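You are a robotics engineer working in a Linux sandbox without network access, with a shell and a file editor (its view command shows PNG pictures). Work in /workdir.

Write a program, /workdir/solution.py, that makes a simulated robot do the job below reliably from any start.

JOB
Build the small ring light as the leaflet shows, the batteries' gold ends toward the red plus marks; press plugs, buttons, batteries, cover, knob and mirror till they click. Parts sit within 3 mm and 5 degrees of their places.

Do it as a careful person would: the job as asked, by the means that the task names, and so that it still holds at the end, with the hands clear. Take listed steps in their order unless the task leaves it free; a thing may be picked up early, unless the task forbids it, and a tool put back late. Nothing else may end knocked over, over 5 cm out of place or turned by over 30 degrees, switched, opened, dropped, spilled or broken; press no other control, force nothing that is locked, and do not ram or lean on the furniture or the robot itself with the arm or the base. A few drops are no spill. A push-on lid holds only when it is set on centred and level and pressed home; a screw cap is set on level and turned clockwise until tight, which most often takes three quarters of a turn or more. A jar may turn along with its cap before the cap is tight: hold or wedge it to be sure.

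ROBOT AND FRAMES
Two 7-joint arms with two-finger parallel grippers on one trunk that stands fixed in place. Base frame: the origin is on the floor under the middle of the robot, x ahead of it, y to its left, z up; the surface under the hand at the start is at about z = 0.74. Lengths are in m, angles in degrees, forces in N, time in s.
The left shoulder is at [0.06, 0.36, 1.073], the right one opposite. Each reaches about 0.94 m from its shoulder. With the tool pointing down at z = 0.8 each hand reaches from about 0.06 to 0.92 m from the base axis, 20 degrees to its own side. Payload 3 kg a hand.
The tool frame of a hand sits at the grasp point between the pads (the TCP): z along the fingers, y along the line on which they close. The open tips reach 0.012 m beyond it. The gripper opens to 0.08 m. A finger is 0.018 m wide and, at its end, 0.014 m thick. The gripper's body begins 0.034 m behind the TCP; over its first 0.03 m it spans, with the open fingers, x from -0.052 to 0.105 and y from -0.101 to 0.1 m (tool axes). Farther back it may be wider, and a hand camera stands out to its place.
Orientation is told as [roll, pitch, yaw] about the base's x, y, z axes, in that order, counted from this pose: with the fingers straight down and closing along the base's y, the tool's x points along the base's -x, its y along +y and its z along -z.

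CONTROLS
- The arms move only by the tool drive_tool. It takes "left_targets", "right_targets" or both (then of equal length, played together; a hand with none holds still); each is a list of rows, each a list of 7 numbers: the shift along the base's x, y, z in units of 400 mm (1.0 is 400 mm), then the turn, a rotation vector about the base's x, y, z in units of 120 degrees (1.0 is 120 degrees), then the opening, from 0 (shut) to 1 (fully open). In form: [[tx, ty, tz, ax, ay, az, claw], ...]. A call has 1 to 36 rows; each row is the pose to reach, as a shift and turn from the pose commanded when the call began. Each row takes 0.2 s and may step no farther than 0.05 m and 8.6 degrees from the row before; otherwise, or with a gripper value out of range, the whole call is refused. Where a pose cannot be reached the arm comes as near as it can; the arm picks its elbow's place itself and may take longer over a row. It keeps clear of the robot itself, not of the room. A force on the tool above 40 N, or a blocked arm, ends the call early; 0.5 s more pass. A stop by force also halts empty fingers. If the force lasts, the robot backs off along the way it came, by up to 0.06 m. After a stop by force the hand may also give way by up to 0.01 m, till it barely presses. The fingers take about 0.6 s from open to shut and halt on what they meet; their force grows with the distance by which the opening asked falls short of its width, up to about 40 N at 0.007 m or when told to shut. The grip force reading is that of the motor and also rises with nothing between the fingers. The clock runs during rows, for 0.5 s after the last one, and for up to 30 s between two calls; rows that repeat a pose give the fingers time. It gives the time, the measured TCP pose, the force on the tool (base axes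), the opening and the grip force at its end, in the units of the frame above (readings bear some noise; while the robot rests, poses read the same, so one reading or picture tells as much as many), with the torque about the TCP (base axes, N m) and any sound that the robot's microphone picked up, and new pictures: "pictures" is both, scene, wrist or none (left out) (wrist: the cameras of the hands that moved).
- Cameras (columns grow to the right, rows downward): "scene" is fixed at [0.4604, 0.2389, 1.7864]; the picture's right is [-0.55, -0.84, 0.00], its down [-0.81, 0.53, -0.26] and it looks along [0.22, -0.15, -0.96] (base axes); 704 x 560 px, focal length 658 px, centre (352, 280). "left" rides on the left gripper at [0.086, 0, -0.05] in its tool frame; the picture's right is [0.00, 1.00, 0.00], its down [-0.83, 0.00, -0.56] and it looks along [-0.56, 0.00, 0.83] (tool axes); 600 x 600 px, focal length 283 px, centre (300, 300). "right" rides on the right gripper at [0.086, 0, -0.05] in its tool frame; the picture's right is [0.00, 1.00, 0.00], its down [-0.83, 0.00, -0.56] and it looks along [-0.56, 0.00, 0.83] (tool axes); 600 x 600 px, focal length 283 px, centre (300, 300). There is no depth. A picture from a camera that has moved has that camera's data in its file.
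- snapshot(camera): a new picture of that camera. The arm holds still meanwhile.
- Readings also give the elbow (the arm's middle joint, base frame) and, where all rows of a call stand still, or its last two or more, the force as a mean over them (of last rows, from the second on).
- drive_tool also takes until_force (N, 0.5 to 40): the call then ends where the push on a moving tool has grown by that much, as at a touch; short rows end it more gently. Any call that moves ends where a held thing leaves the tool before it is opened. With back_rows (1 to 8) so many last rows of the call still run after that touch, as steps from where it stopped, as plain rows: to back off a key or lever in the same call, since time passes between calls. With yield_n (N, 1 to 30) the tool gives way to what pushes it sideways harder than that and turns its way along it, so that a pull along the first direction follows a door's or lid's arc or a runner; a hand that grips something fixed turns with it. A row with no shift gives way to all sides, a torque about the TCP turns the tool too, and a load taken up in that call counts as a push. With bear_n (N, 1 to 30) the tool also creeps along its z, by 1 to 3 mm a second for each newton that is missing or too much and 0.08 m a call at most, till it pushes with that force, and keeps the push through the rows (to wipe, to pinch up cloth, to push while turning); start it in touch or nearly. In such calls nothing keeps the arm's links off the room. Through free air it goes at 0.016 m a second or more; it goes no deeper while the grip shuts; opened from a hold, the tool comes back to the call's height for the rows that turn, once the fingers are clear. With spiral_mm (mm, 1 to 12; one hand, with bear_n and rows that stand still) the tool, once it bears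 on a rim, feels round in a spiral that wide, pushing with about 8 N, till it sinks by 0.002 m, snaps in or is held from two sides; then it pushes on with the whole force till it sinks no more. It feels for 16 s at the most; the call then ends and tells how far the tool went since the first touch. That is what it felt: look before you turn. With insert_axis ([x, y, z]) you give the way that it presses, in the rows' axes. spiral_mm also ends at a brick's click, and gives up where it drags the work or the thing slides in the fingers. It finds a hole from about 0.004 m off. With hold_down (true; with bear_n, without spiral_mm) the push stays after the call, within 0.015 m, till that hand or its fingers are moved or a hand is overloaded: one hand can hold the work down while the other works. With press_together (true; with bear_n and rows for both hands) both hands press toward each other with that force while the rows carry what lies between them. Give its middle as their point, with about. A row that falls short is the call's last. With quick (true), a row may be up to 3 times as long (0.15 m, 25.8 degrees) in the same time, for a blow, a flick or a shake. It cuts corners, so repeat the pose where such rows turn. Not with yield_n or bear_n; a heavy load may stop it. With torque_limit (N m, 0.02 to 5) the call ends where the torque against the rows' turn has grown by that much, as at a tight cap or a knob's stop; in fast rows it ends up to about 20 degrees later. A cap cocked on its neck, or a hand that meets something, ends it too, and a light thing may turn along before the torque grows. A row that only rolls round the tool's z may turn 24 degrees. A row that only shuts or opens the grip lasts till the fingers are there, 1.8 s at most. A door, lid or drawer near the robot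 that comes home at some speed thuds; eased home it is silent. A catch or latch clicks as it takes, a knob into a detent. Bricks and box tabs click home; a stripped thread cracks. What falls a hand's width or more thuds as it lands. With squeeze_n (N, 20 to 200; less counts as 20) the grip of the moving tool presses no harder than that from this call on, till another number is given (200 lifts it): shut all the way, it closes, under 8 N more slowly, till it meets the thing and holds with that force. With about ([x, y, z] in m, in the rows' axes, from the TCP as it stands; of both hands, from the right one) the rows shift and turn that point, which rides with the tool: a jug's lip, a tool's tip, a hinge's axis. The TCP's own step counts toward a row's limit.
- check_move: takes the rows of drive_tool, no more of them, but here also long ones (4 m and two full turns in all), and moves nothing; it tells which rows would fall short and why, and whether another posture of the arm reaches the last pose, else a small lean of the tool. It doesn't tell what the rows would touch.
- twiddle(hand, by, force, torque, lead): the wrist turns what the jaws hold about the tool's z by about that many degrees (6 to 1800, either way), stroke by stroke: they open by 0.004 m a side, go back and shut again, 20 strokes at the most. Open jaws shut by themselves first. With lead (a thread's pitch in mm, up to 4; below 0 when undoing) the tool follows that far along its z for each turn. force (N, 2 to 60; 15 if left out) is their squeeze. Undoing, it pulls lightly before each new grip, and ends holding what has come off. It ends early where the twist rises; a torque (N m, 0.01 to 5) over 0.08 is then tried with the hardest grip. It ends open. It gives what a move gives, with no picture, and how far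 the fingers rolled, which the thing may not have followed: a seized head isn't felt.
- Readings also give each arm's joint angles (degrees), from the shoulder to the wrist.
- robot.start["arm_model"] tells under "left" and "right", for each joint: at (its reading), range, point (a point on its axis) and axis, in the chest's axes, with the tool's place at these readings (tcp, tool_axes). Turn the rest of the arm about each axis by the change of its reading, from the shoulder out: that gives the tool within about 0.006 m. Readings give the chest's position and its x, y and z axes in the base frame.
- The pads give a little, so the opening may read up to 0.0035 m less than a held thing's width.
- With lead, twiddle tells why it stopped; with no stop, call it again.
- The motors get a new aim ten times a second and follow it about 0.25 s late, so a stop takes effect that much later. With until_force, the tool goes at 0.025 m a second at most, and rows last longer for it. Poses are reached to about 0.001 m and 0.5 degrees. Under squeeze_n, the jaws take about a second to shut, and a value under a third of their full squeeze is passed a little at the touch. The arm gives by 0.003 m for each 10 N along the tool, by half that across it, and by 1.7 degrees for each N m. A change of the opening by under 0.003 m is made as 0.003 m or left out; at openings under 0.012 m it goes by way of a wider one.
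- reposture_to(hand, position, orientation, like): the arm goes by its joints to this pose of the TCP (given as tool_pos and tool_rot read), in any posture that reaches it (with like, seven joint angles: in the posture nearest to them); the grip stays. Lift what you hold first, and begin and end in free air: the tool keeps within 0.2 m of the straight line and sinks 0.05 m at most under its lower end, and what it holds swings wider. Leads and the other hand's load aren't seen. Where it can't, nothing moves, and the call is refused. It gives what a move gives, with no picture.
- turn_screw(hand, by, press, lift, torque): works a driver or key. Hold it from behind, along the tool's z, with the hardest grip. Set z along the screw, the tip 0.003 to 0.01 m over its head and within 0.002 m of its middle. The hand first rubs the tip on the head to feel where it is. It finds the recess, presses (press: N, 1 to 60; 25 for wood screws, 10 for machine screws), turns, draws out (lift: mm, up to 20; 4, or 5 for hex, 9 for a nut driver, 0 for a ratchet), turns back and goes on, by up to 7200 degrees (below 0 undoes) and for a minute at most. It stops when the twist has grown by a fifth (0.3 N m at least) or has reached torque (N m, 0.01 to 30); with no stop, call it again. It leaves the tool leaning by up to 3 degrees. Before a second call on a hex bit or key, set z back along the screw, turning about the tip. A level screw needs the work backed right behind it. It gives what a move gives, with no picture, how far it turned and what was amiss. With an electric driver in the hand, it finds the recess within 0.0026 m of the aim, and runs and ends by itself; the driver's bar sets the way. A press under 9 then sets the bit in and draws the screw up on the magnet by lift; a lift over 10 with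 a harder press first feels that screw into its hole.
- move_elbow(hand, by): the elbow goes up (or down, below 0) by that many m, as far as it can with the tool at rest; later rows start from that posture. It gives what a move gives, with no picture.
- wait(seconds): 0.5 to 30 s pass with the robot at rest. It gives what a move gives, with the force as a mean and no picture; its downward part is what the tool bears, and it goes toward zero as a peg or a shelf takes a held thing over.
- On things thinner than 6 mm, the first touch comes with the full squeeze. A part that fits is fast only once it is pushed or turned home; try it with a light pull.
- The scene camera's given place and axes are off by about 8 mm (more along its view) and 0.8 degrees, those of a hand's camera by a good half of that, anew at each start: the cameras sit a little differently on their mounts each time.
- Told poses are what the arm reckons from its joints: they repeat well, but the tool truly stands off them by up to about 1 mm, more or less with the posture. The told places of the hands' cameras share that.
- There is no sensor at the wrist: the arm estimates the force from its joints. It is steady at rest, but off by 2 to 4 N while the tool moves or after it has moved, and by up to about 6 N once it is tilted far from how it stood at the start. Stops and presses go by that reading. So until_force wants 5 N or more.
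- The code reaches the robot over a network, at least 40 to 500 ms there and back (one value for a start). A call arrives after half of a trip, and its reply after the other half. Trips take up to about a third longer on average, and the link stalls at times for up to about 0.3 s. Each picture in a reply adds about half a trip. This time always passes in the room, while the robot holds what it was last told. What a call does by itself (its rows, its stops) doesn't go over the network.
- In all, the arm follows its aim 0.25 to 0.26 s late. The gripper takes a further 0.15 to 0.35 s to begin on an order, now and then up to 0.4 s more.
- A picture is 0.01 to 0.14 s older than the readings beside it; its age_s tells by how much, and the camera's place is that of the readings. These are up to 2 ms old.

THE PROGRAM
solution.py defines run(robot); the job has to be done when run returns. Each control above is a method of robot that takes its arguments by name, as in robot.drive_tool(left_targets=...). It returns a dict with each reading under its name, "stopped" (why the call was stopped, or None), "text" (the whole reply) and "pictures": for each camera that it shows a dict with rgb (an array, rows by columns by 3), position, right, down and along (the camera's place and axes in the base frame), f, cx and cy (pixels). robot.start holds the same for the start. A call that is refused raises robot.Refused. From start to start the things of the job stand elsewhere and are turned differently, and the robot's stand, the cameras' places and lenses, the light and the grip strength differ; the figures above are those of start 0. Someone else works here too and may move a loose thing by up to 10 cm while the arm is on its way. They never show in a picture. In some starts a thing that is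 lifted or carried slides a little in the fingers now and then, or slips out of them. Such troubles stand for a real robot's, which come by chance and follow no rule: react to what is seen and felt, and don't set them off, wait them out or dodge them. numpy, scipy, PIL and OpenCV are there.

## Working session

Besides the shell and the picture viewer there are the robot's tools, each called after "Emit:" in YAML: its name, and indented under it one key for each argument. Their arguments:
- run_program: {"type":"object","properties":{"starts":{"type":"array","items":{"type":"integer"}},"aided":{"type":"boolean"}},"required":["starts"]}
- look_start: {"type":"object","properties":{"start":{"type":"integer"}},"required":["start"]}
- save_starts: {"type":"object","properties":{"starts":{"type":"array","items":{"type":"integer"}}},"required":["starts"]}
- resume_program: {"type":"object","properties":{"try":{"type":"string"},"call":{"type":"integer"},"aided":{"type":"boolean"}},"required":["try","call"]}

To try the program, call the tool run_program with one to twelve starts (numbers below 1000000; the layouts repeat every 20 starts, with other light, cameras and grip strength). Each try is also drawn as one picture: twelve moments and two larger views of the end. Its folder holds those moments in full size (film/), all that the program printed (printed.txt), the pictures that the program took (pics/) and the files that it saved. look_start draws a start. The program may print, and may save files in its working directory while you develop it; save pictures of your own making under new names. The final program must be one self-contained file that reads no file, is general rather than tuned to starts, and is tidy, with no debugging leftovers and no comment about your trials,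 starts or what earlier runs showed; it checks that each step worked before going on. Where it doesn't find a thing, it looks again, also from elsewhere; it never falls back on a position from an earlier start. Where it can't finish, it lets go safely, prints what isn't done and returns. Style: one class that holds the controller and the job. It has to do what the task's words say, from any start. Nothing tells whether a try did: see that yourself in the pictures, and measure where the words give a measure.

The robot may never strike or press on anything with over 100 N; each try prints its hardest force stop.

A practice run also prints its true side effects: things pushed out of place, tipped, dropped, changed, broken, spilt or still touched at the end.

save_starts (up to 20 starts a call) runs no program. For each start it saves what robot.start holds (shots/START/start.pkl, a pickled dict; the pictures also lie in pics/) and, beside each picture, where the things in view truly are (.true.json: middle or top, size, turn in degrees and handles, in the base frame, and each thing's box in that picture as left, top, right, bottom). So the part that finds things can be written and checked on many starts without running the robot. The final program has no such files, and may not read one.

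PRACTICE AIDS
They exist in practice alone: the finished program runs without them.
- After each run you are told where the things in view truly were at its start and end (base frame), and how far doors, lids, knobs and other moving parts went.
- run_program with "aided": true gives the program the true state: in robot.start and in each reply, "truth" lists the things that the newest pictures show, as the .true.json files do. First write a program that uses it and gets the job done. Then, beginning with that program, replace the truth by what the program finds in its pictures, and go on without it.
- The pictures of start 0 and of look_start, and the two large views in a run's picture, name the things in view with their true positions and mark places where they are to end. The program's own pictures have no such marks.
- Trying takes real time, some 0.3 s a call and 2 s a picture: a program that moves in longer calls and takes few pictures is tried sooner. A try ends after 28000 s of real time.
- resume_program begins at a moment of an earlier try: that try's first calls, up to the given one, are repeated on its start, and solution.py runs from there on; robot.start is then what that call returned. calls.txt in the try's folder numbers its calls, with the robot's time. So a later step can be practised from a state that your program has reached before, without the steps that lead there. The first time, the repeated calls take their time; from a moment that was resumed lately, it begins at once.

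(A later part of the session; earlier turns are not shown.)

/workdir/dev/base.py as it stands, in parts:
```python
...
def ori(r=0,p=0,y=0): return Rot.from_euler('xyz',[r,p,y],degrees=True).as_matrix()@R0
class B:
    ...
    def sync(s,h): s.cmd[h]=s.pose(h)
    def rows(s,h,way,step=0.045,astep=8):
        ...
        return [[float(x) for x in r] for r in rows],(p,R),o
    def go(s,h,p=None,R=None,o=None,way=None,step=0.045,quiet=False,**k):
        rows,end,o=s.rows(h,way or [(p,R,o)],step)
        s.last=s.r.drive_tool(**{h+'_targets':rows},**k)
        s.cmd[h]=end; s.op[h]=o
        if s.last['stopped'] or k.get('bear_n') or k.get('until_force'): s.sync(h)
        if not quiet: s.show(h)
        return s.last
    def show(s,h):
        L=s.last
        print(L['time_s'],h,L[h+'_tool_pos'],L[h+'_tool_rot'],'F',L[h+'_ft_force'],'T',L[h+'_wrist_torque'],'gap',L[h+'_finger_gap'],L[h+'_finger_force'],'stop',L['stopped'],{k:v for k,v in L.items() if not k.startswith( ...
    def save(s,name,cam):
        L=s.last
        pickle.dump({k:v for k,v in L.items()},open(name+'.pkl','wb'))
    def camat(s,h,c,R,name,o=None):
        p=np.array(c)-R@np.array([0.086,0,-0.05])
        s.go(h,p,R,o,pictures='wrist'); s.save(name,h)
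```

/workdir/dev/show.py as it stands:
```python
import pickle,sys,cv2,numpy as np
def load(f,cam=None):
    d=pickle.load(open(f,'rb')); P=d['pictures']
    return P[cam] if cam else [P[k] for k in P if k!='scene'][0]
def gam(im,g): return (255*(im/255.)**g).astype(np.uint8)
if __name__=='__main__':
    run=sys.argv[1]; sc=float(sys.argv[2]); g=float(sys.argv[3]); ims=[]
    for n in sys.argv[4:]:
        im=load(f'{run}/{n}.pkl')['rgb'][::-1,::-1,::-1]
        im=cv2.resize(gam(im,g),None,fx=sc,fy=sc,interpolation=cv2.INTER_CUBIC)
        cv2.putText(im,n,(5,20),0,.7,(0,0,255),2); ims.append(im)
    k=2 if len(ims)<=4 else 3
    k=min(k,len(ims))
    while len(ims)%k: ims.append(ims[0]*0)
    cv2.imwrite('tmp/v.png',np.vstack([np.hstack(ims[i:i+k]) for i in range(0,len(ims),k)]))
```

View /workdir/tmp/v.png

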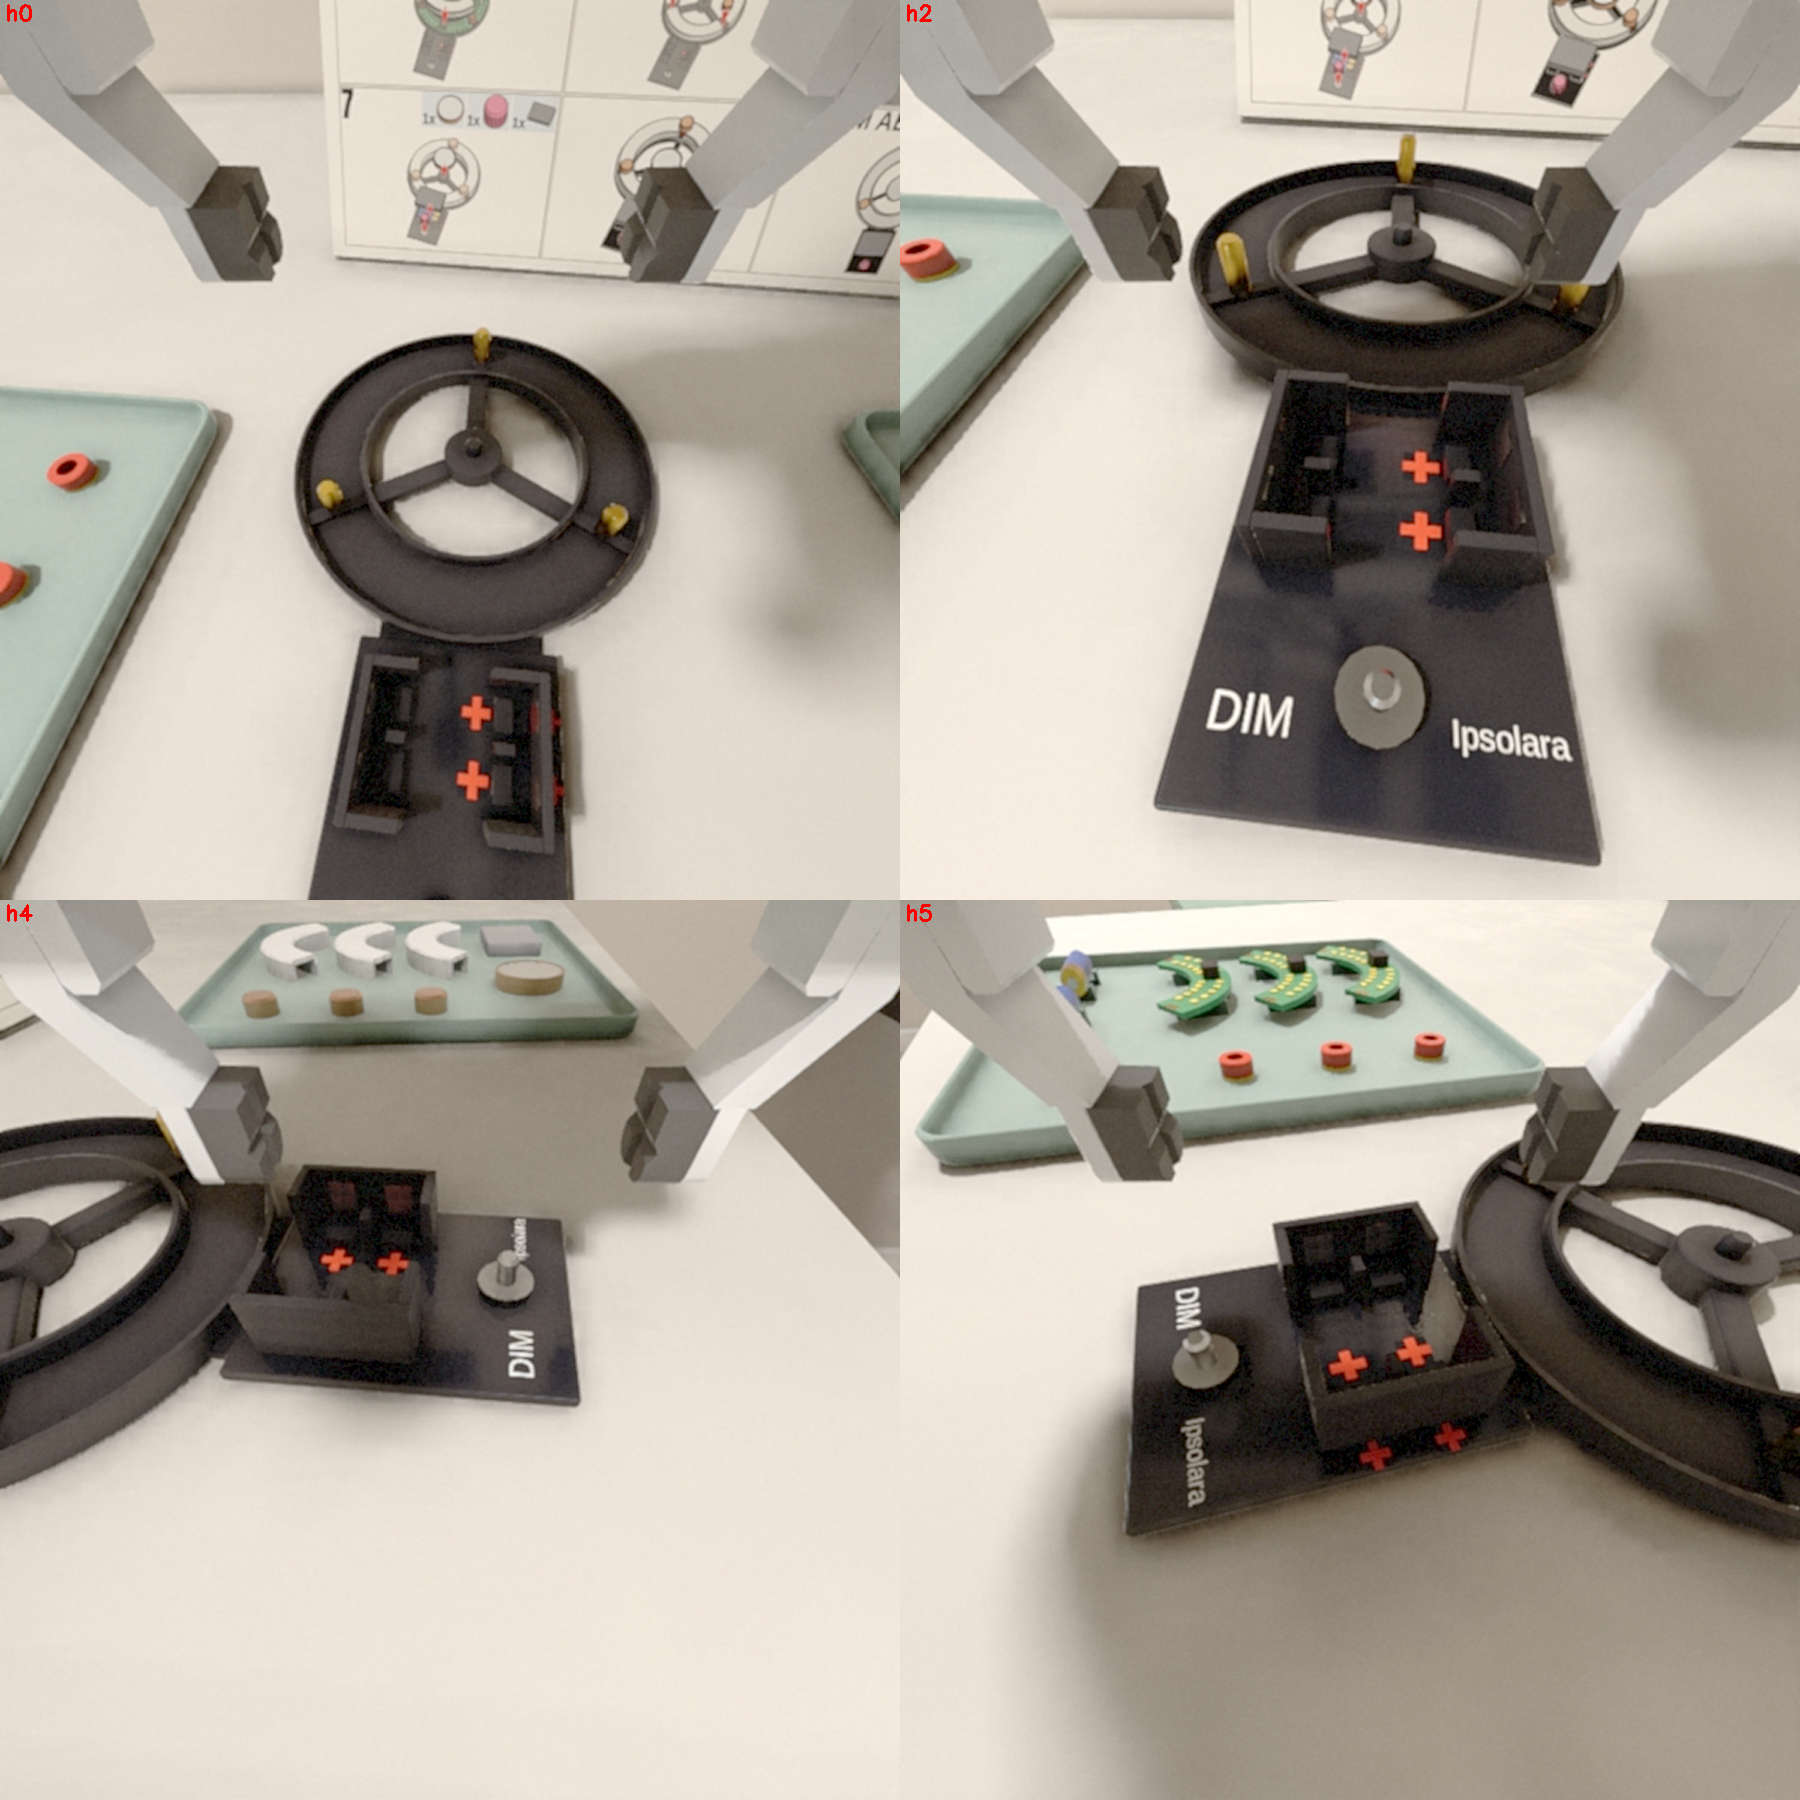

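```bash
cd /workdir; python3 dev/show.py runs/003_start0 1.1 0.8 t0 t1 t2 t3 u0 u1
```

```text
(no output)
```

View /workdir/tmp/v.png

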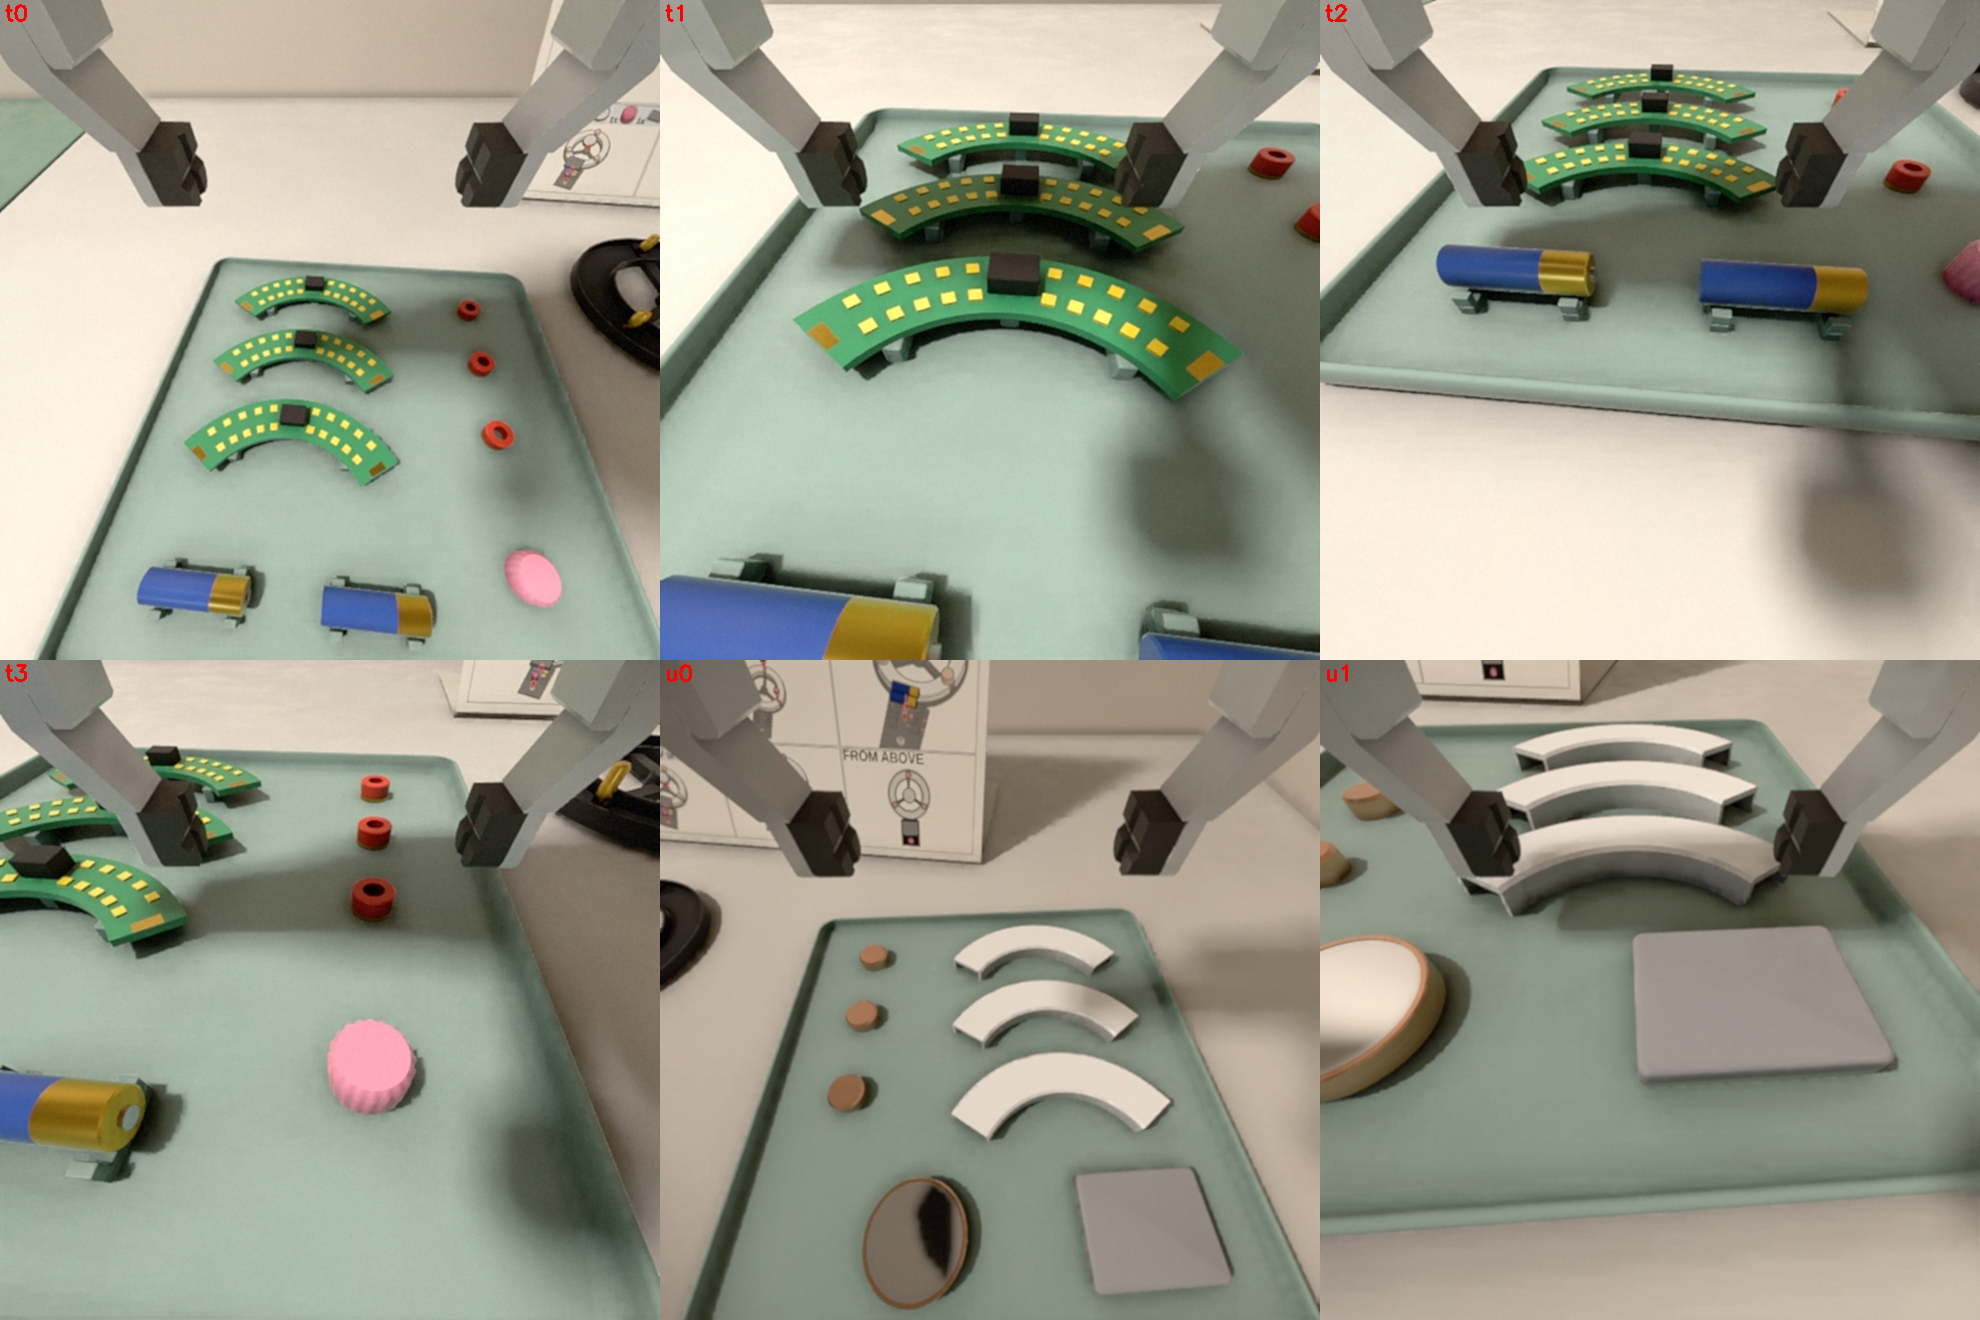

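```bash
cd /workdir; python3 - <<'E'
import re
s=open('dev/base.py').read()
s=s.replace("rows,end,o=s.rows(h,way or [(p,R,o)],step)","rows,end,o=s.rows(h,(way or [(p,R,o)])+[(None,None,None)]*hold,step)").replace("quiet=False,**k","quiet=False,hold=0,**k")
s=s.replace("if s.last['stopped'] or k.get('bear_n') or k.get('until_force'): s.sync(h)","if s.last['stopped'] or k.get('bear_n') or 'out of reach' in s.last['text']: s.sync(h)")
s=s.replace("s.go(h,p,R,o,pictures='wrist'); s.save(name,h)","s.go(h,p,R,o,pictures='wrist',hold=3); s.save(name,h)\n    def at(s,h,p,R,name,o=None):\n        s.go(h,p,R,o,pictures='wrist',hold=3); s.save(name,h)")
s=s.replace("if not k.startswith(('left_','right_','chest'))","if not k.startswith(('left_','right_','chest')) and 'joints allow' not in k")
open('dev/base.py','w').write(s)
E
cat > dev/e2.py <<'E'
def run(robot):
    b=B(robot)
    b.go('right',[0.45,-0.4,1.0],ori())
    for i,y in enumerate([-110,-55,0,55,110]):
        b.at('left',[0.56,-0.01,0.87],ori(0,0,y),f'La{i}')
    for i,y in enumerate([90,45,0,-45,-90]):
        b.at('left',[0.56,-0.01,0.80],ori(0,0,y),f'Lb{i}')
    for i,y in enumerate([-90,-45,0,45,90]):
        b.at('left',[0.46,-0.03,0.79],ori(0,0,y),f'Lc{i}')
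    b.at('left',[0.53,-0.03,0.79],ori(0,0,11),'Ld0')
    b.at('left',[0.50,-0.03,0.79],ori(0,0,11),'Ld1')
    b.at('left',[0.62,-0.01,0.81],ori(0,0,11),'Ld2')
    b.at('left',[0.51,0.28,0.87],ori(0,0,0),'Le0')
    for i,y in enumerate([-110,-55,0,55,110]):
        b.at('left',[0.52,0.29,0.80],ori(0,0,y),f'Lf{i}')
    b.at('left',[0.58,0.30,0.79],ori(0,0,0),'Lg0')
    b.at('left',[0.51,0.30,0.79],ori(0,0,0),'Lg1')
    b.at('left',[0.47,0.25,0.79],ori(0,0,0),'Lg2')
    b.at('left',[0.55,0.17,0.78],ori(0,0,0),'Lg3')
    b.at('left',[0.46,0.17,0.78],ori(0,0,0),'Lg4')
    for i,o in enumerate([0.75,0.5,0.25,0.0]):
        b.at('left',[0.46,0.17,0.9],ori(0,0,0),f'Lo{i}',o)
    b.go('left',[0.45,0.4,1.0],ori(),1)
    for i,y in enumerate([-110,-55,0,55,110]):
        b.at('right',[0.56,-0.01,0.87],ori(0,0,y),f'Ra{i}')
    b.at('right',[0.53,-0.28,0.87],ori(0,0,0),'Re0')
    for i,y in enumerate([-110,-55,0,55,110]):
        b.at('right',[0.52,-0.31,0.80],ori(0,0,y),f'Rf{i}')
    b.at('right',[0.58,-0.34,0.79],ori(0,0,0),'Rg0')
    b.at('right',[0.50,-0.37,0.79],ori(0,0,0),'Rg1')
    b.at('right',[0.50,-0.25,0.79],ori(0,0,0),'Rg2')
    b.at('right',[0.57,-0.21,0.78],ori(0,0,0),'Rg3')
    b.at('right',[0.43,-0.30,0.775],ori(0,0,0),'Rg4')
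E
cat dev/base.py dev/e2.py > solution.py
```

```text
(no output)
```

Emit:
run_program:
  starts: [11]

```text
start 11: the program ran to its end; ended at 132 s after 51 calls; force stops 0; side effects: none; picture: runs/004_start11/film.png
truly, at the start (base frame, m): ring light housing middle [0.525, -0.019, 0.753], turned -79.0 degrees; curved lamp board middle [0.628, 0.29, 0.757], turned -94.0 degrees; curved diffuser middle [0.637, -0.348, 0.75], turned -93.0 degrees; curved lamp board middle [0.57, 0.295, 0.757], turned -94.0 degrees; curved diffuser middle [0.579, -0.345, 0.75], turned -93.0 degrees; curved lamp board middle [0.512, 0.299, 0.757], turned -94.0 degrees; curved diffuser middle [0.521, -0.342, 0.75], turned -93.0 degrees; link plug middle [0.62, 0.161, 0.748], turned -94.0 degrees; lock button middle [0.645, -0.219, 0.749], turned -93.0 degrees; link plug middle [0.568, 0.164, 0.748], turned -94.0 degrees; lock button middle [0.59, -0.216, 0.749], turned -93.0 degrees; link plug middle [0.517, 0.168, 0.748], turned -94.0 degrees; lock button middle [0.535, -0.213, 0.749], turned -93.0 degrees; blue battery middle [0.438, 0.337, 0.755], turned -94.0 degrees; blue battery middle [0.432, 0.252, 0.755], turned -94.0 degrees; battery cover middle [0.452, -0.372, 0.749], turned -93.0 degrees
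truly, at the end (base frame, m): ring light housing middle [0.525, -0.019, 0.753], turned -79.0 degrees; curved lamp board middle [0.628, 0.29, 0.757], turned -94.0 degrees; curved diffuser middle [0.637, -0.348, 0.75], turned -93.0 degrees; curved lamp board middle [0.57, 0.295, 0.757], turned -94.0 degrees; curved diffuser middle [0.579, -0.345, 0.75], turned -93.0 degrees; curved lamp board middle [0.512, 0.299, 0.757], turned -94.0 degrees; curved diffuser middle [0.511, -0.371, 0.75], turned -92.0 degrees; link plug middle [0.62, 0.161, 0.748], turned -94.0 degrees; lock button middle [0.645, -0.219, 0.749], turned -93.0 degrees; link plug middle [0.568, 0.164, 0.748], turned -94.0 degrees; lock button middle [0.59, -0.216, 0.749], turned -93.0 degrees; link plug middle [0.517, 0.168, 0.748], turned -94.0 degrees; lock button middle [0.535, -0.213, 0.749], turned -93.0 degrees; blue battery middle [0.438, 0.337, 0.755], turned -94.0 degrees; blue battery middle [0.432, 0.252, 0.755], turned -94.0 degrees; battery cover middle [0.452, -0.372, 0.749], turned -93.0 degrees
.11, -0.08, -0.19] gap 0.06 0.0 stop None {}
80.3 left [0.4599, 0.1701, 0.9] [-0.1, 0.1, 0.1] F [-1.5, 0.4, -0.1] T [-0.11, -0.08, -0.19] gap 0.04 0.2 stop None {}
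82.0 left [0.46, 0.1702, 0.9] [-0.1, 0.1, 0.1] F [-1.5, 0.4, -0.1] T [-0.12, -0.08, -0.19] gap 0.02 0.0 stop None {}
83.9 left [0.46, 0.1701, 0.9] [-0.1, 0.1, 0.1] F [-1.5, 0.5, -0.1] T [-0.12, -0.08, -0.19] gap 0.0 20.2 stop None {}
85.9 left [0.4499, 0.3999, 0.9994] [-0.2, 0.0, 0.1] F [-0.8, 0.4, 1.7] T [-0.13, -0.13, -0.11] gap 0.0799 0.1 stop None {}
90.1 right [0.5604, -0.0098, 0.8698] [0.0, -0.1, -110.1] F [-1.4, -1.1, 0.7] T [-0.06, -0.13, -0.02] gap 0.08 0.1 stop None {}
92.9 right [0.5603, -0.0102, 0.8698] [0.0, -0.2, -55.0] F [0.8, -1.4, 0.7] T [-0.05, -0.04, 0.2] gap 0.08 0.1 stop None {}
95.6 right [0.5601, -0.0098, 0.8703] [-0.1, -0.1, -0.2] F [0.0, -0.6, -0.6] T [-0.22, 0.05, 0.05] gap 0.08 0.1 stop None {}
98.3 right [0.5604, -0.0095, 0.8699] [0.0, 0.0, 55.1] F [-0.9, -1.6, -0.5] T [0.0, -0.09, -0.01] gap 0.08 0.0 stop None {}
101.0 right [0.5602, -0.0105, 0.8704] [0.1, 0.1, 110.1] F [0.2, -1.7, -0.6] T [0.01, -0.08, 0.04] gap 0.08 0.1 stop None {}
105.2 right [0.5296, -0.2796, 0.8701] [-0.2, -0.2, -0.1] F [-0.3, -0.1, 0.4] T [-0.17, -0.09, 0.0] gap 0.08 0.0 stop None {}
109.3 right [0.5193, -0.3101, 0.7996] [0.0, -0.1, -109.9] F [0.2, 0.1, 1.4] T [-0.22, 0.0, 0.15] gap 0.08 0.1 stop None {}
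112.1 right [0.5193, -0.31, 0.7995] [0.0, -0.2, -55.1] F [-0.4, -0.6, 0.1] T [-0.01, 0.07, 0.0] gap 0.08 0.0 stop None {}
114.8 right [0.5203, -0.3098, 0.7995] [-0.1, 0.1, 0.0] F [0.1, -0.8, 0.6] T [-0.03, -0.03, 0.01] gap 0.08 0.0 stop None {}
117.5 right [0.5196, -0.3101, 0.7998] [0.1, 0.1, 54.9] F [-0.5, -0.6, -0.1] T [-0.11, -0.11, 0.05] gap 0.08 0.1 stop None {}
120.2 right [0.5201, -0.3102, 0.7999] [0.1, -0.1, 110.1] F [0.2, -0.3, 1.0] T [-0.17, 0.03, -0.01] gap 0.08 0.0 stop None {}
124.4 right [0.5801, -0.34, 0.7898] [0.1, -0.2, -0.2] F [0.1, -1.4, 0.9] T [-0.07, 0.02, 0.04] gap 0.08 0.0 stop None {}
126.1 right [0.5, -0.3699, 0.7897] [0.1, -0.2, -0.1] F [-0.4, -1.7, -0.5] T [0.08, -0.06, 0.06] gap 0.08 0.0 stop None {}
128.0 right [0.4994, -0.2504, 0.7899] [0.1, -0.2, -0.1] F [-0.1, -2.3, -0.3] T [0.14, -0.08, -0.02] gap 0.08 0.1 stop None {}
129.8 right [0.5701, -0.2102, 0.7798] [0.1, -0.2, -0.2] F [-0.5, -1.0, 0.2] T [-0.1, -0.03, -0.03] gap 0.08 0.0 stop None {}
131.9 right [0.4294, -0.3001, 0.7752] [-0.1, 0.0, 0.0] F [0.6, -1.0, 0.6] T [-0.1, 0.12, 0.03] gap 0.08 0.2 stop None {}
```

```bash
cd /workdir; python3 dev/show.py runs/004_start11 1.1 0.6 Lb0 Lb2 Lc0 Lc2 Lc4 Ld2
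```

```text
(no output)
```

View /workdir/tmp/v.png

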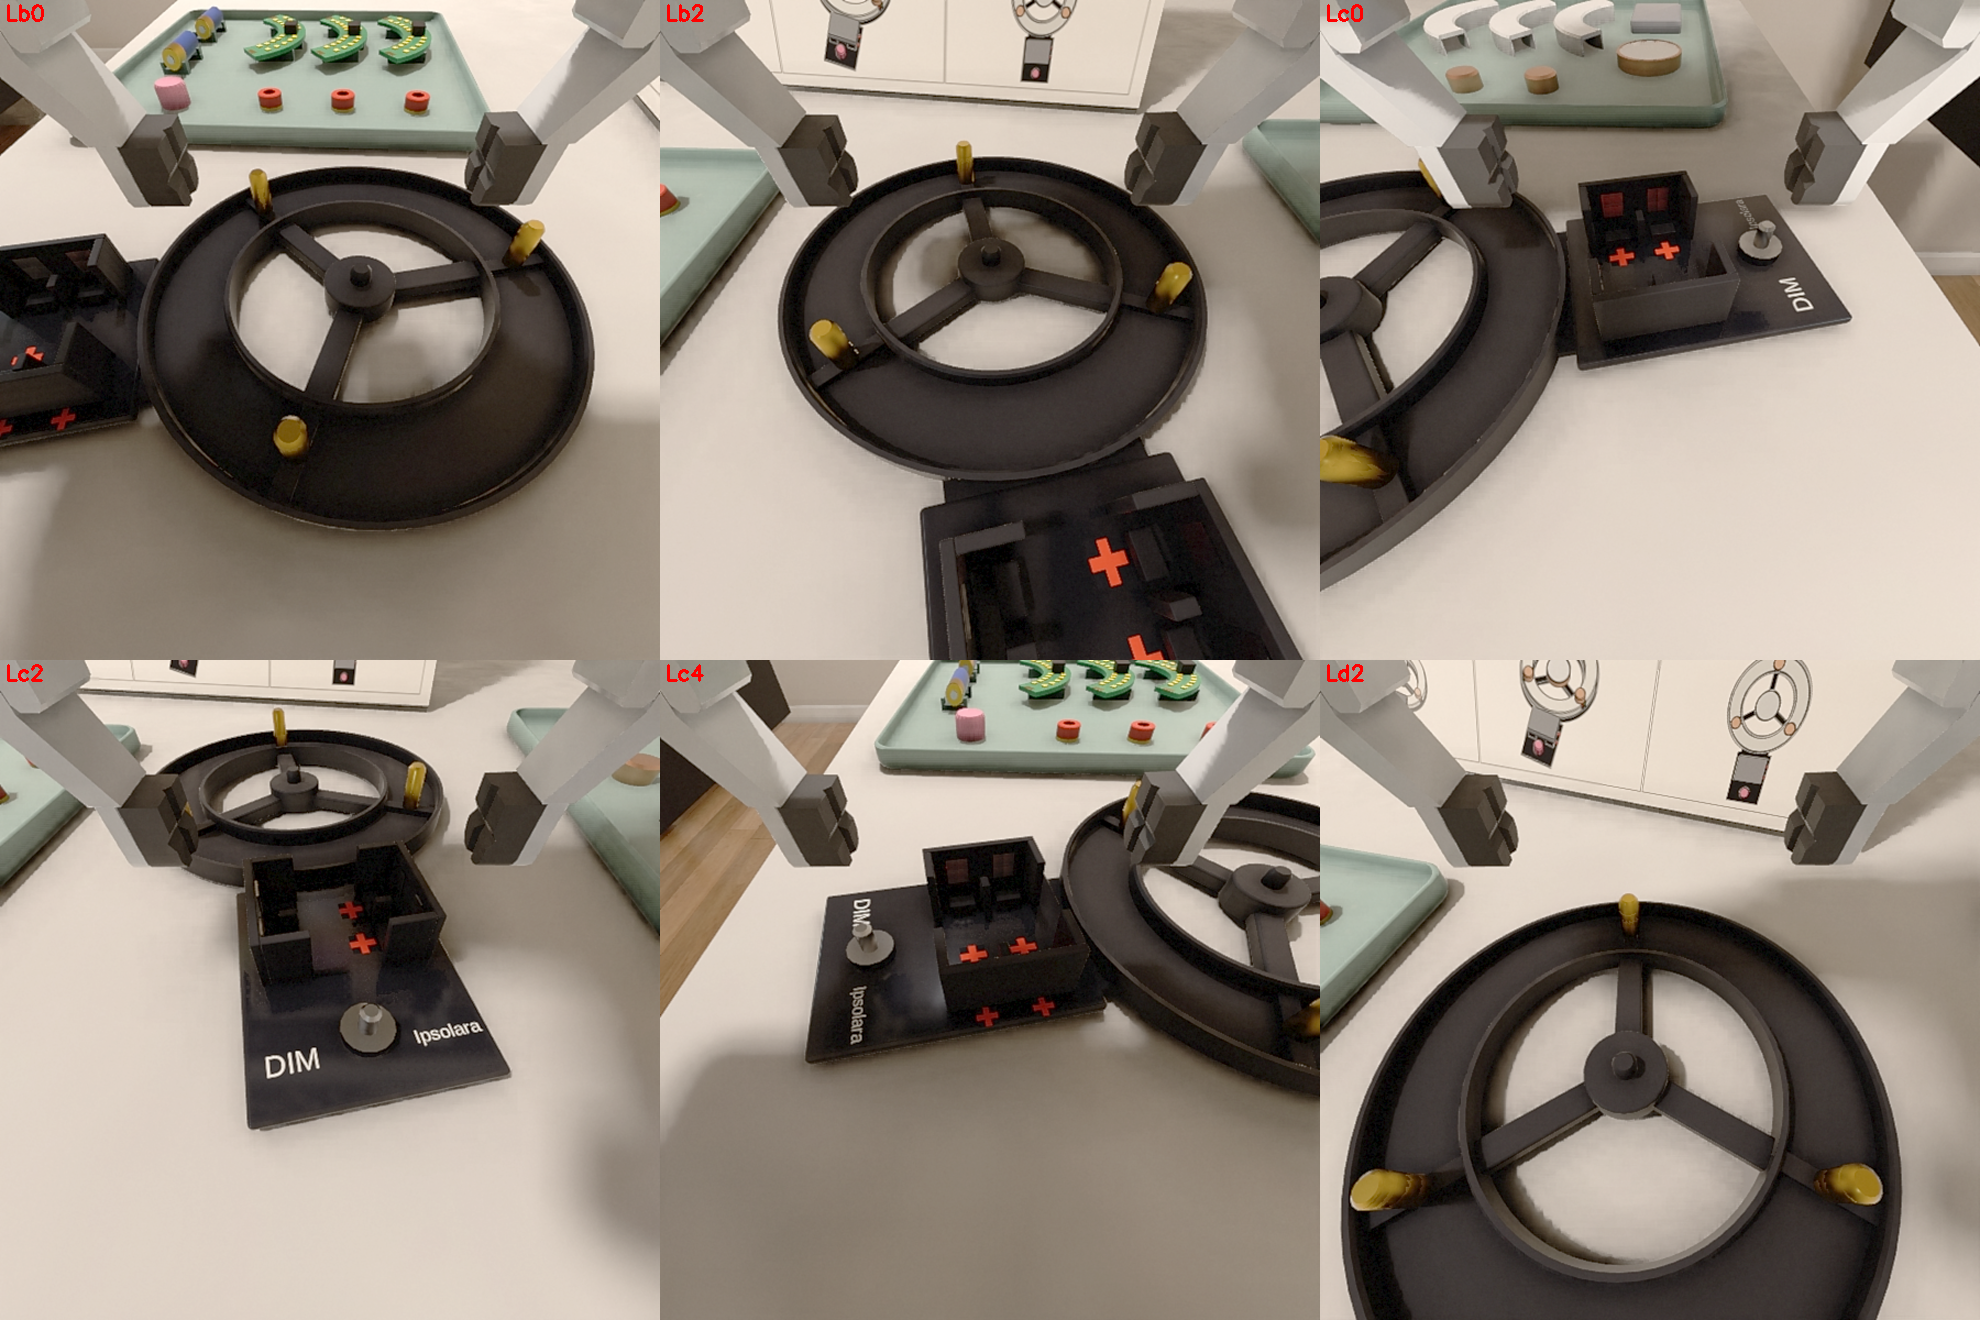

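```bash
cd /workdir; cat > dev/geo.py <<'E'
import pickle,cv2,numpy as np
from scipy.spatial.transform import Rotation as Rot
from scipy.optimize import least_squares
def load(f,cam=None):
    d=pickle.load(open(f,'rb')); P=d['pictures']
    return P[cam] if cam else [P[k] for k in P if k!='scene'][0]
class Cam:
    def __init__(s,p,m=np.zeros(6),k=(0,0,0,0)):
        A=np.array([p['right'],p['down'],p['along']]).T
        u,_,v=np.linalg.svd(A); A=u@v
        s.t=np.array(p['position'])+A@m[:3]; s.R=A@Rot.from_rotvec(m[3:6]).as_matrix()
        s.f=p['f']*(1+k[0]); s.c=np.array([p['cx']+k[1],p['cy']+k[2]])-0.5; s.rgb=p['rgb']; s.k=k[3]
    def proj(s,X):
        q=(np.asarray(X)-s.t)@s.R; u=q[...,:2]/q[...,2:]
        u=u*(1+s.k*(u**2).sum(-1,keepdims=True))
        return u*s.f+s.c
    def back(s,uv,z):
        uv=np.asarray(uv,float); d=np.concatenate([(uv-s.c)/s.f,np.ones(uv.shape[:-1]+(1,))],-1)@s.R.T
        return s.t+d*((z-s.t[2])/d[...,2])[...,None]
def Rz(a): return Rot.from_euler('z',a,degrees=True).as_matrix()
def ortho(cam,c,yaw,z,half,res,g=1):
    # up = local +x, left = local +y
    n=int(2*half/res); a=half-(np.arange(n)+.5)*res
    X,Y=np.meshgrid(a,a,indexing='ij'); P=np.stack([X,Y,0*X],-1)@Rz(yaw).T+[c[0],c[1],z]
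    uv=cam.proj(P).astype(np.float32)
    im=cv2.remap(cam.rgb,uv[...,0],uv[...,1],cv2.INTER_CUBIC)
    return (255*(im/255.)**g).astype(np.uint8)[...,::-1].copy()
E
cat > dev/ba.py <<'E'
from geo import *
from scipy.spatial import cKDTree
from scipy import ndimage as ndi
run='../runs/004_start11/'
names=['Le0','Lf0','Lf1','Lf2','Lf3','Lf4','Lg0','Lg1','Lg2']
pics=[load(run+n+'.pkl') for n in names]
def leds(p):
    im=p['rgb'].astype(float); r,g,b=im.transpose(2,0,1)
    m=(r>1.45*b)&(g>1.35*b)&(r>0.85*g)&(g>0.8*r)&(r>120)
    L,n=ndi.label(m); out=[]
    for i,sl in enumerate(ndi.find_objects(L)):
        mm=L==i+1; a=mm.sum()
        if a<8 or a>400: continue
        ring=ndi.binary_dilation(mm,iterations=4)&~ndi.binary_dilation(mm,iterations=2)
        if (g[ring]>1.3*r[ring]).mean()<0.7: continue
        d=ndi.binary_dilation(mm,iterations=2); w=np.clip(r-np.median(r[ring]),0,None)*d
        out.append(ndi.center_of_mass(w)[::-1])
    return np.array(out)
obs=[leds(p) for p in pics]; print([len(o) for o in obs])
# rough alignment by voting
ref=Cam(pics[0]).back(obs[0],0.756)
pts=[p for p in ref]
A=[]
for i,(p,o) in enumerate(zip(pics,obs)):
    X=Cam(p).back(o,0.756)
    d=(ref[None]-X[:,None]).reshape(-1,3); d=d[np.linalg.norm(d,axis=1)<0.02]
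    T=cKDTree(ref); best=max(d,key=lambda s:np.exp(-(T.query(X+s)[0]/0.0015)**2).sum())
    dd,j=T.query(X+best); print(names[i],best.round(4),(dd<0.002).sum(),len(X))
    A+=[(i,j[k],*o[k]) for k in range(len(o)) if dd[k]<0.002]
A=np.array(A); I=A[:,0].astype(int); J=A[:,1].astype(int)
def solve(free_k,per):
    def res(x):
        P=np.c_[x[11:11+2*len(ref)].reshape(-1,2),np.full(len(ref),x[10])]; out=np.zeros((len(A),2)); e=x[11+2*len(ref):].reshape(-1,6)
        for i,p in enumerate(pics):
            out[I==i]=Cam(p,x[:6]+e[i],x[6:10]).proj(P[J[I==i]])-A[I==i,2:]
        return np.r_[out.ravel(),x[:3]/0.01,x[3:6]/0.02,x[6:10]*(np.array([1,.01,.01,1]) if free_k else 1e5),(e*per).ravel()]
    x0=np.r_[np.zeros(10),0.756,ref[:,:2].ravel(),np.zeros(6*len(pics))]
    r=least_squares(res,x0,loss='soft_l1',f_scale=0.3,x_scale='jac',max_nfev=40)
    print('mount mm',(r.x[:3]*1e3).round(2),'deg',np.degrees(r.x[3:6]).round(3),'k',r.x[6:10].round(4),'z',r.x[10].round(5),'med',np.median(abs(r.fun[:2*len(A)])).round(3))
    return r
for fk in(0,1):
    r=solve(fk,1e6); r=solve(fk,np.array([2e3]*3+[3e2]*3))
    print((r.x[11+2*len(ref):].reshape(-1,6)*[1e3,1e3,1e3,57,57,57]).round(2))
    if not fk: np.save('../tmp/mL11.npy',r.x[:6])
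E
cd dev; python3 ba.py
```

```text
[61, 34, 38, 47, 40, 27, 43, 25, 33]
Le0 [0. 0. 0.] 61 61
Lf0 [0.0035 0.0065 0.    ] 14 34
Lf1 [-0.0025  0.0036  0.    ] 15 38
Lf2 [-0.0068 -0.002   0.    ] 10 47
Lf3 [-0.0006 -0.0081  0.    ] 11 40
Lf4 [ 0.0029 -0.01    0.    ] 10 27
Lg0 [ 0.0036 -0.0011  0.    ] 10 43
Lg1 [-0.0096 -0.0012  0.    ] 10 25
Lg2 [-0.015 -0.004  0.   ] 9 33
mount mm [-0.21 -2.04  8.03] deg [0.209 0.364 0.303] k [-0. -0.  0. -0.] z 0.75787 med 0.061
mount mm [0.06 2.   1.8 ] deg [0.192 0.271 0.26 ] k [ 0. -0.  0. -0.] z 0.76519 med 0.034
[[ 0.12  0.04  0.04  0.    0.04  0.02]
 [-0.06  0.01 -0.   -0.   -0.01 -0.  ]
 [-0.02 -0.02 -0.02  0.01 -0.01  0.  ]
 [-0.02 -0.03  0.02  0.02 -0.01 -0.01]
 [ 0.01 -0.05 -0.04 -0.    0.01  0.01]
 [ 0.01 -0.01 -0.07 -0.   -0.01 -0.01]
 [ 0.03  0.02  0.07 -0.01 -0.   -0.  ]
 [-0.05  0.04  0.01 -0.01 -0.02  0.01]
 [ 0.01 -0.01 -0.    0.01  0.   -0.01]]
mount mm [-0.1  -1.28  5.55] deg [0.158 0.106 0.223] k [ 4.5000e-03 -1.4772e+00 -3.6870e-01 -1.3000e-03] z 0.75987 med 0.089
mount mm [ 0.39 -1.26  4.82] deg [0.18  0.083 0.387] k [ 2.900e-03 -2.975e-01  6.874e-01 -3.000e-04] z 0.75933 med 0.032
[[ 0.12  0.09 -0.08 -0.15  0.07  0.02]
 [-0.07 -0.05  0.02  0.02 -0.01 -0.02]
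 [-0.02 -0.02 -0.02  0.   -0.    0.  ]
 [-0.01 -0.    0.01  0.   -0.01 -0.01]
 [-0.04 -0.   -0.02 -0.01 -0.01  0.02]
 [ 0.04 -0.06 -0.03 -0.01  0.01 -0.01]
 [-0.01  0.48  0.87 -0.05 -0.01 -0.  ]
 [ 0.01 -0.    0.02  0.01  0.01 -0.  ]
 [-0.02 -0.07  0.04  0.06 -0.01 -0.  ]]
```

```bash
cd /workdir/dev; python3 - <<'E'
s=open('ba.py').read()
i=s.index('for fk in(0,1):')
s=s[:i]+'''
for it in range(3):
    r=solve(0,1e6); m=r.x[:6]; z=r.x[10]
    ref=Cam(pics[0],m).back(obs[0],z); T=cKDTree(ref); A=[]
    for i,(p,o) in enumerate(zip(pics,obs)):
        dd,j=T.query(Cam(p,m).back(o,z)); A+=[(i,j[k],*o[k]) for k in range(len(o)) if dd[k]<0.002]
    A=np.array(A); I=A[:,0].astype(int); J=A[:,1].astype(int); print(len(A))
'''+s[i:]
s=s.replace("x[:3]/0.01,","x[:3]/0.01,(x[10]-0.7565)*1e5,")
open('ba.py','w').write(s)
E
time python3 ba.py | tail -30
```

```text
Lg1 [-0.0096 -0.0012  0.    ] 10 25
Lg2 [-0.015 -0.004  0.   ] 9 33
mount mm [-0.2  -2.81  9.16] deg [0.209 0.361 0.303] k [-0. -0.  0. -0.] z 0.7565 med 0.06
340
mount mm [ 0.12 -2.13  8.04] deg [0.285 0.245 0.272] k [ 0. -0.  0.  0.] z 0.75742 med 0.126
342
mount mm [ 0.37 -2.55  5.99] deg [0.524 0.125 0.403] k [ 0. -0. -0.  0.] z 0.75648 med 0.336
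198
mount mm [ 0.2  -2.12  6.77] deg [0.605 0.159 0.175] k [ 0. -0. -0.  0.] z 0.7565 med 0.307
mount mm [ 0.44 -2.5   5.82] deg [0.415 0.132 0.331] k [ 0. -0. -0. -0.] z 0.7565 med 0.07
[[ 0.02  0.24 -1.1  -0.09  0.03  0.02]
 [-0.06 -0.33 -0.03  0.05 -0.01  0.02]
 [-0.03 -0.48 -0.03  0.02 -0.01 -0.01]
 [-0.   -0.47  0.11 -0.03 -0.01 -0.01]
 [ 0.03 -0.36 -0.05  0.    0.01 -0.01]
 [ 0.02 -0.4   0.   -0.01 -0.03 -0.03]
 [ 0.12  0.3   1.26 -0.16 -0.01 -0.01]
 [ 0.07 -0.61 -0.01 -0.01  0.01 -0.01]
 [-0.13 -0.08  0.05  0.05 -0.07  0.05]]
mount mm [-0.07 -2.77  9.11] deg [0.309 0.045 0.341] k [-1.2000e-03 -1.6116e+00 -3.6310e-01 -4.9000e-03] z 0.7565 med 0.069
mount mm [ 0.04 -0.64  1.05] deg [0.426 0.013 0.03 ] k [ 0.0049 -0.0674  3.6319  0.0242] z 0.75738 med 0.514
[[ 0.05  0.52 -0.13 -0.14  0.01  0.04]
 [ 0.14  0.03  0.14 -0.01  0.06  0.02]
 [-0.2  -0.15  0.17  0.08 -0.06  0.01]
 [-0.09 -0.63  0.21  0.08 -0.04  0.03]
 [ 0.16 -0.36  0.07  0.09  0.05 -0.04]
 [ 0.33 -0.34  0.13  0.14  0.16 -0.04]
 [-0.03  0.25  1.37 -0.12 -0.02  0.04]
 [ 0.03 -0.06  0.04  0.    0.01 -0.02]
 [-0.05  0.05 -0.04 -0.03 -0.02  0.02]]
real	0m47.379s
user	1m12.455s
sys	0m0.296s
```

```bash
cd /workdir/dev; cat >> geo.py <<'E'
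def gn(res,x,steps,iters=8,c=0.5,nrob=None,verbose=False):
    x=np.array(x,float)
    for it in range(iters):
        r=res(x); J=np.stack([(res(x+np.eye(len(x))[i]*steps[i])-r)/steps[i] for i in range(len(x))],1)
        w=1/(1+(r/c)**2)
        if nrob is not None: w[nrob:]=1
        x-=np.linalg.solve(J.T@(J*w[:,None])+1e-12*np.eye(len(x)),J.T@(w*r))
    return x,res(x)
E
python3 - <<'E'
s=open('ba.py').read()
i=s.index('def solve(')
s=s[:i]+'''
def solve(fk,per,m0):
    def res(x):
        e=x[11:].reshape(-1,6); X=np.zeros((len(A),3)); cams=[Cam(p,x[:6]+e[i],(x[6],x[7],x[8],0)) for i,p in enumerate(pics)]
        for i,c in enumerate(cams): X[I==i]=c.back(A[I==i,2:],x[10])
        P=np.stack([np.bincount(J,X[:,k],len(ref))/np.maximum(1,np.bincount(J,minlength=len(ref))) for k in range(3)],1)
        out=np.zeros((len(A),2))
        for i,c in enumerate(cams): out[I==i]=c.proj(P[J[I==i]])-A[I==i,2:]
        return np.r_[out.ravel(),x[:3]/0.05,x[3:6]/0.1,(x[10]-0.7565)*1e6,x[6:10]*(np.array([1,.01,.01,1]) if fk else 1e5),(e*per).ravel()]
    x,r=gn(res,np.r_[m0,np.zeros(4),0.7565,np.zeros(6*len(pics))],np.full(11+6*len(pics),1e-6),nrob=2*len(A))
    print('mount mm',(x[:3]*1e3).round(2),'deg',np.degrees(x[3:6]).round(3),'k',x[6:10].round(4),'med',np.median(abs(r[:2*len(A)])).round(3))
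    return x
m=np.array([0,-2.8e-3,9e-3,.004,.005,.005])
for it in range(3):
    ref=Cam(pics[0],m).back(obs[0],.7565); T=cKDTree(ref); A=[]
    for i,(p,o) in enumerate(zip(pics,obs)):
        dd,j=T.query(Cam(p,m).back(o,.7565)); A+=[(i,j[k],*o[k]) for k in range(len(o)) if dd[k]<0.001]
    A=np.array(A); I=A[:,0].astype(int); J=A[:,1].astype(int); print(len(A))
    m=solve(0,1e6,m)[:6]
np.save('../tmp/mL11.npy',m)
solve(1,1e6,m)
for fk in (0,1):
    x=solve(fk,np.array([1e3]*3+[3e2]*3),m); print((x[11:].reshape(-1,6)*[1e3,1e3,1e3,57,57,57]).round(2))
'''
open('ba.py','w').write(s)
E
time OMP_NUM_THREADS=1 python3 ba.py | tail -28
```

```text
Lg2 [-0.015 -0.004  0.   ] 9 33
337
mount mm [ 0.03 -2.77  8.97] deg [0.231 0.288 0.244] k [-0. -0. -0.  0.] med 0.121
337
mount mm [ 0.03 -2.77  8.97] deg [0.231 0.288 0.244] k [-0. -0. -0.  0.] med 0.121
337
mount mm [ 0.03 -2.77  8.97] deg [0.231 0.288 0.244] k [-0. -0. -0.  0.] med 0.121
mount mm [-0.04 -2.78  9.15] deg [0.32  0.193 0.3  ] k [-0.0022 -0.7122 -0.4242  0.    ] med 0.103
mount mm [ 0.15 -2.76  8.98] deg [0.239 0.244 0.232] k [ 0.  0. -0.  0.] med 0.06
[[ 0.18  0.06  0.04  0.01  0.03  0.02]
 [-0.09  0.09  0.03  0.02  0.   -0.01]
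 [-0.   -0.04 -0.02  0.   -0.01  0.02]
 [ 0.02  0.09  0.06  0.03 -0.03 -0.01]
 [ 0.01 -0.04 -0.05 -0.01  0.02  0.03]
 [-0.05 -0.07 -0.06 -0.03  0.02  0.  ]
 [ 0.04  0.01  0.03  0.03 -0.02 -0.03]
 [-0.12 -0.   -0.07 -0.03 -0.02 -0.01]
 [ 0.01 -0.08  0.05 -0.02 -0.   -0.01]]
mount mm [ 0.15 -2.77  8.93] deg [0.21  0.251 0.229] k [0.001  0.0312 0.1096 0.    ] med 0.059
[[ 0.18  0.04  0.    0.01  0.03  0.02]
 [-0.09  0.09  0.04  0.02 -0.   -0.01]
 [ 0.   -0.04 -0.01  0.   -0.01  0.02]
 [ 0.02  0.09  0.06  0.03 -0.03 -0.01]
 [ 0.01 -0.04 -0.05 -0.01  0.02  0.03]
 [-0.05 -0.07 -0.06 -0.03  0.02  0.  ]
 [ 0.04 -0.    0.03  0.03 -0.02 -0.03]
 [-0.12 -0.   -0.06 -0.03 -0.02 -0.01]
 [ 0.02 -0.07  0.06 -0.02 -0.   -0.01]]
real	0m10.965s
user	0m10.742s
sys	0m0.197s
```

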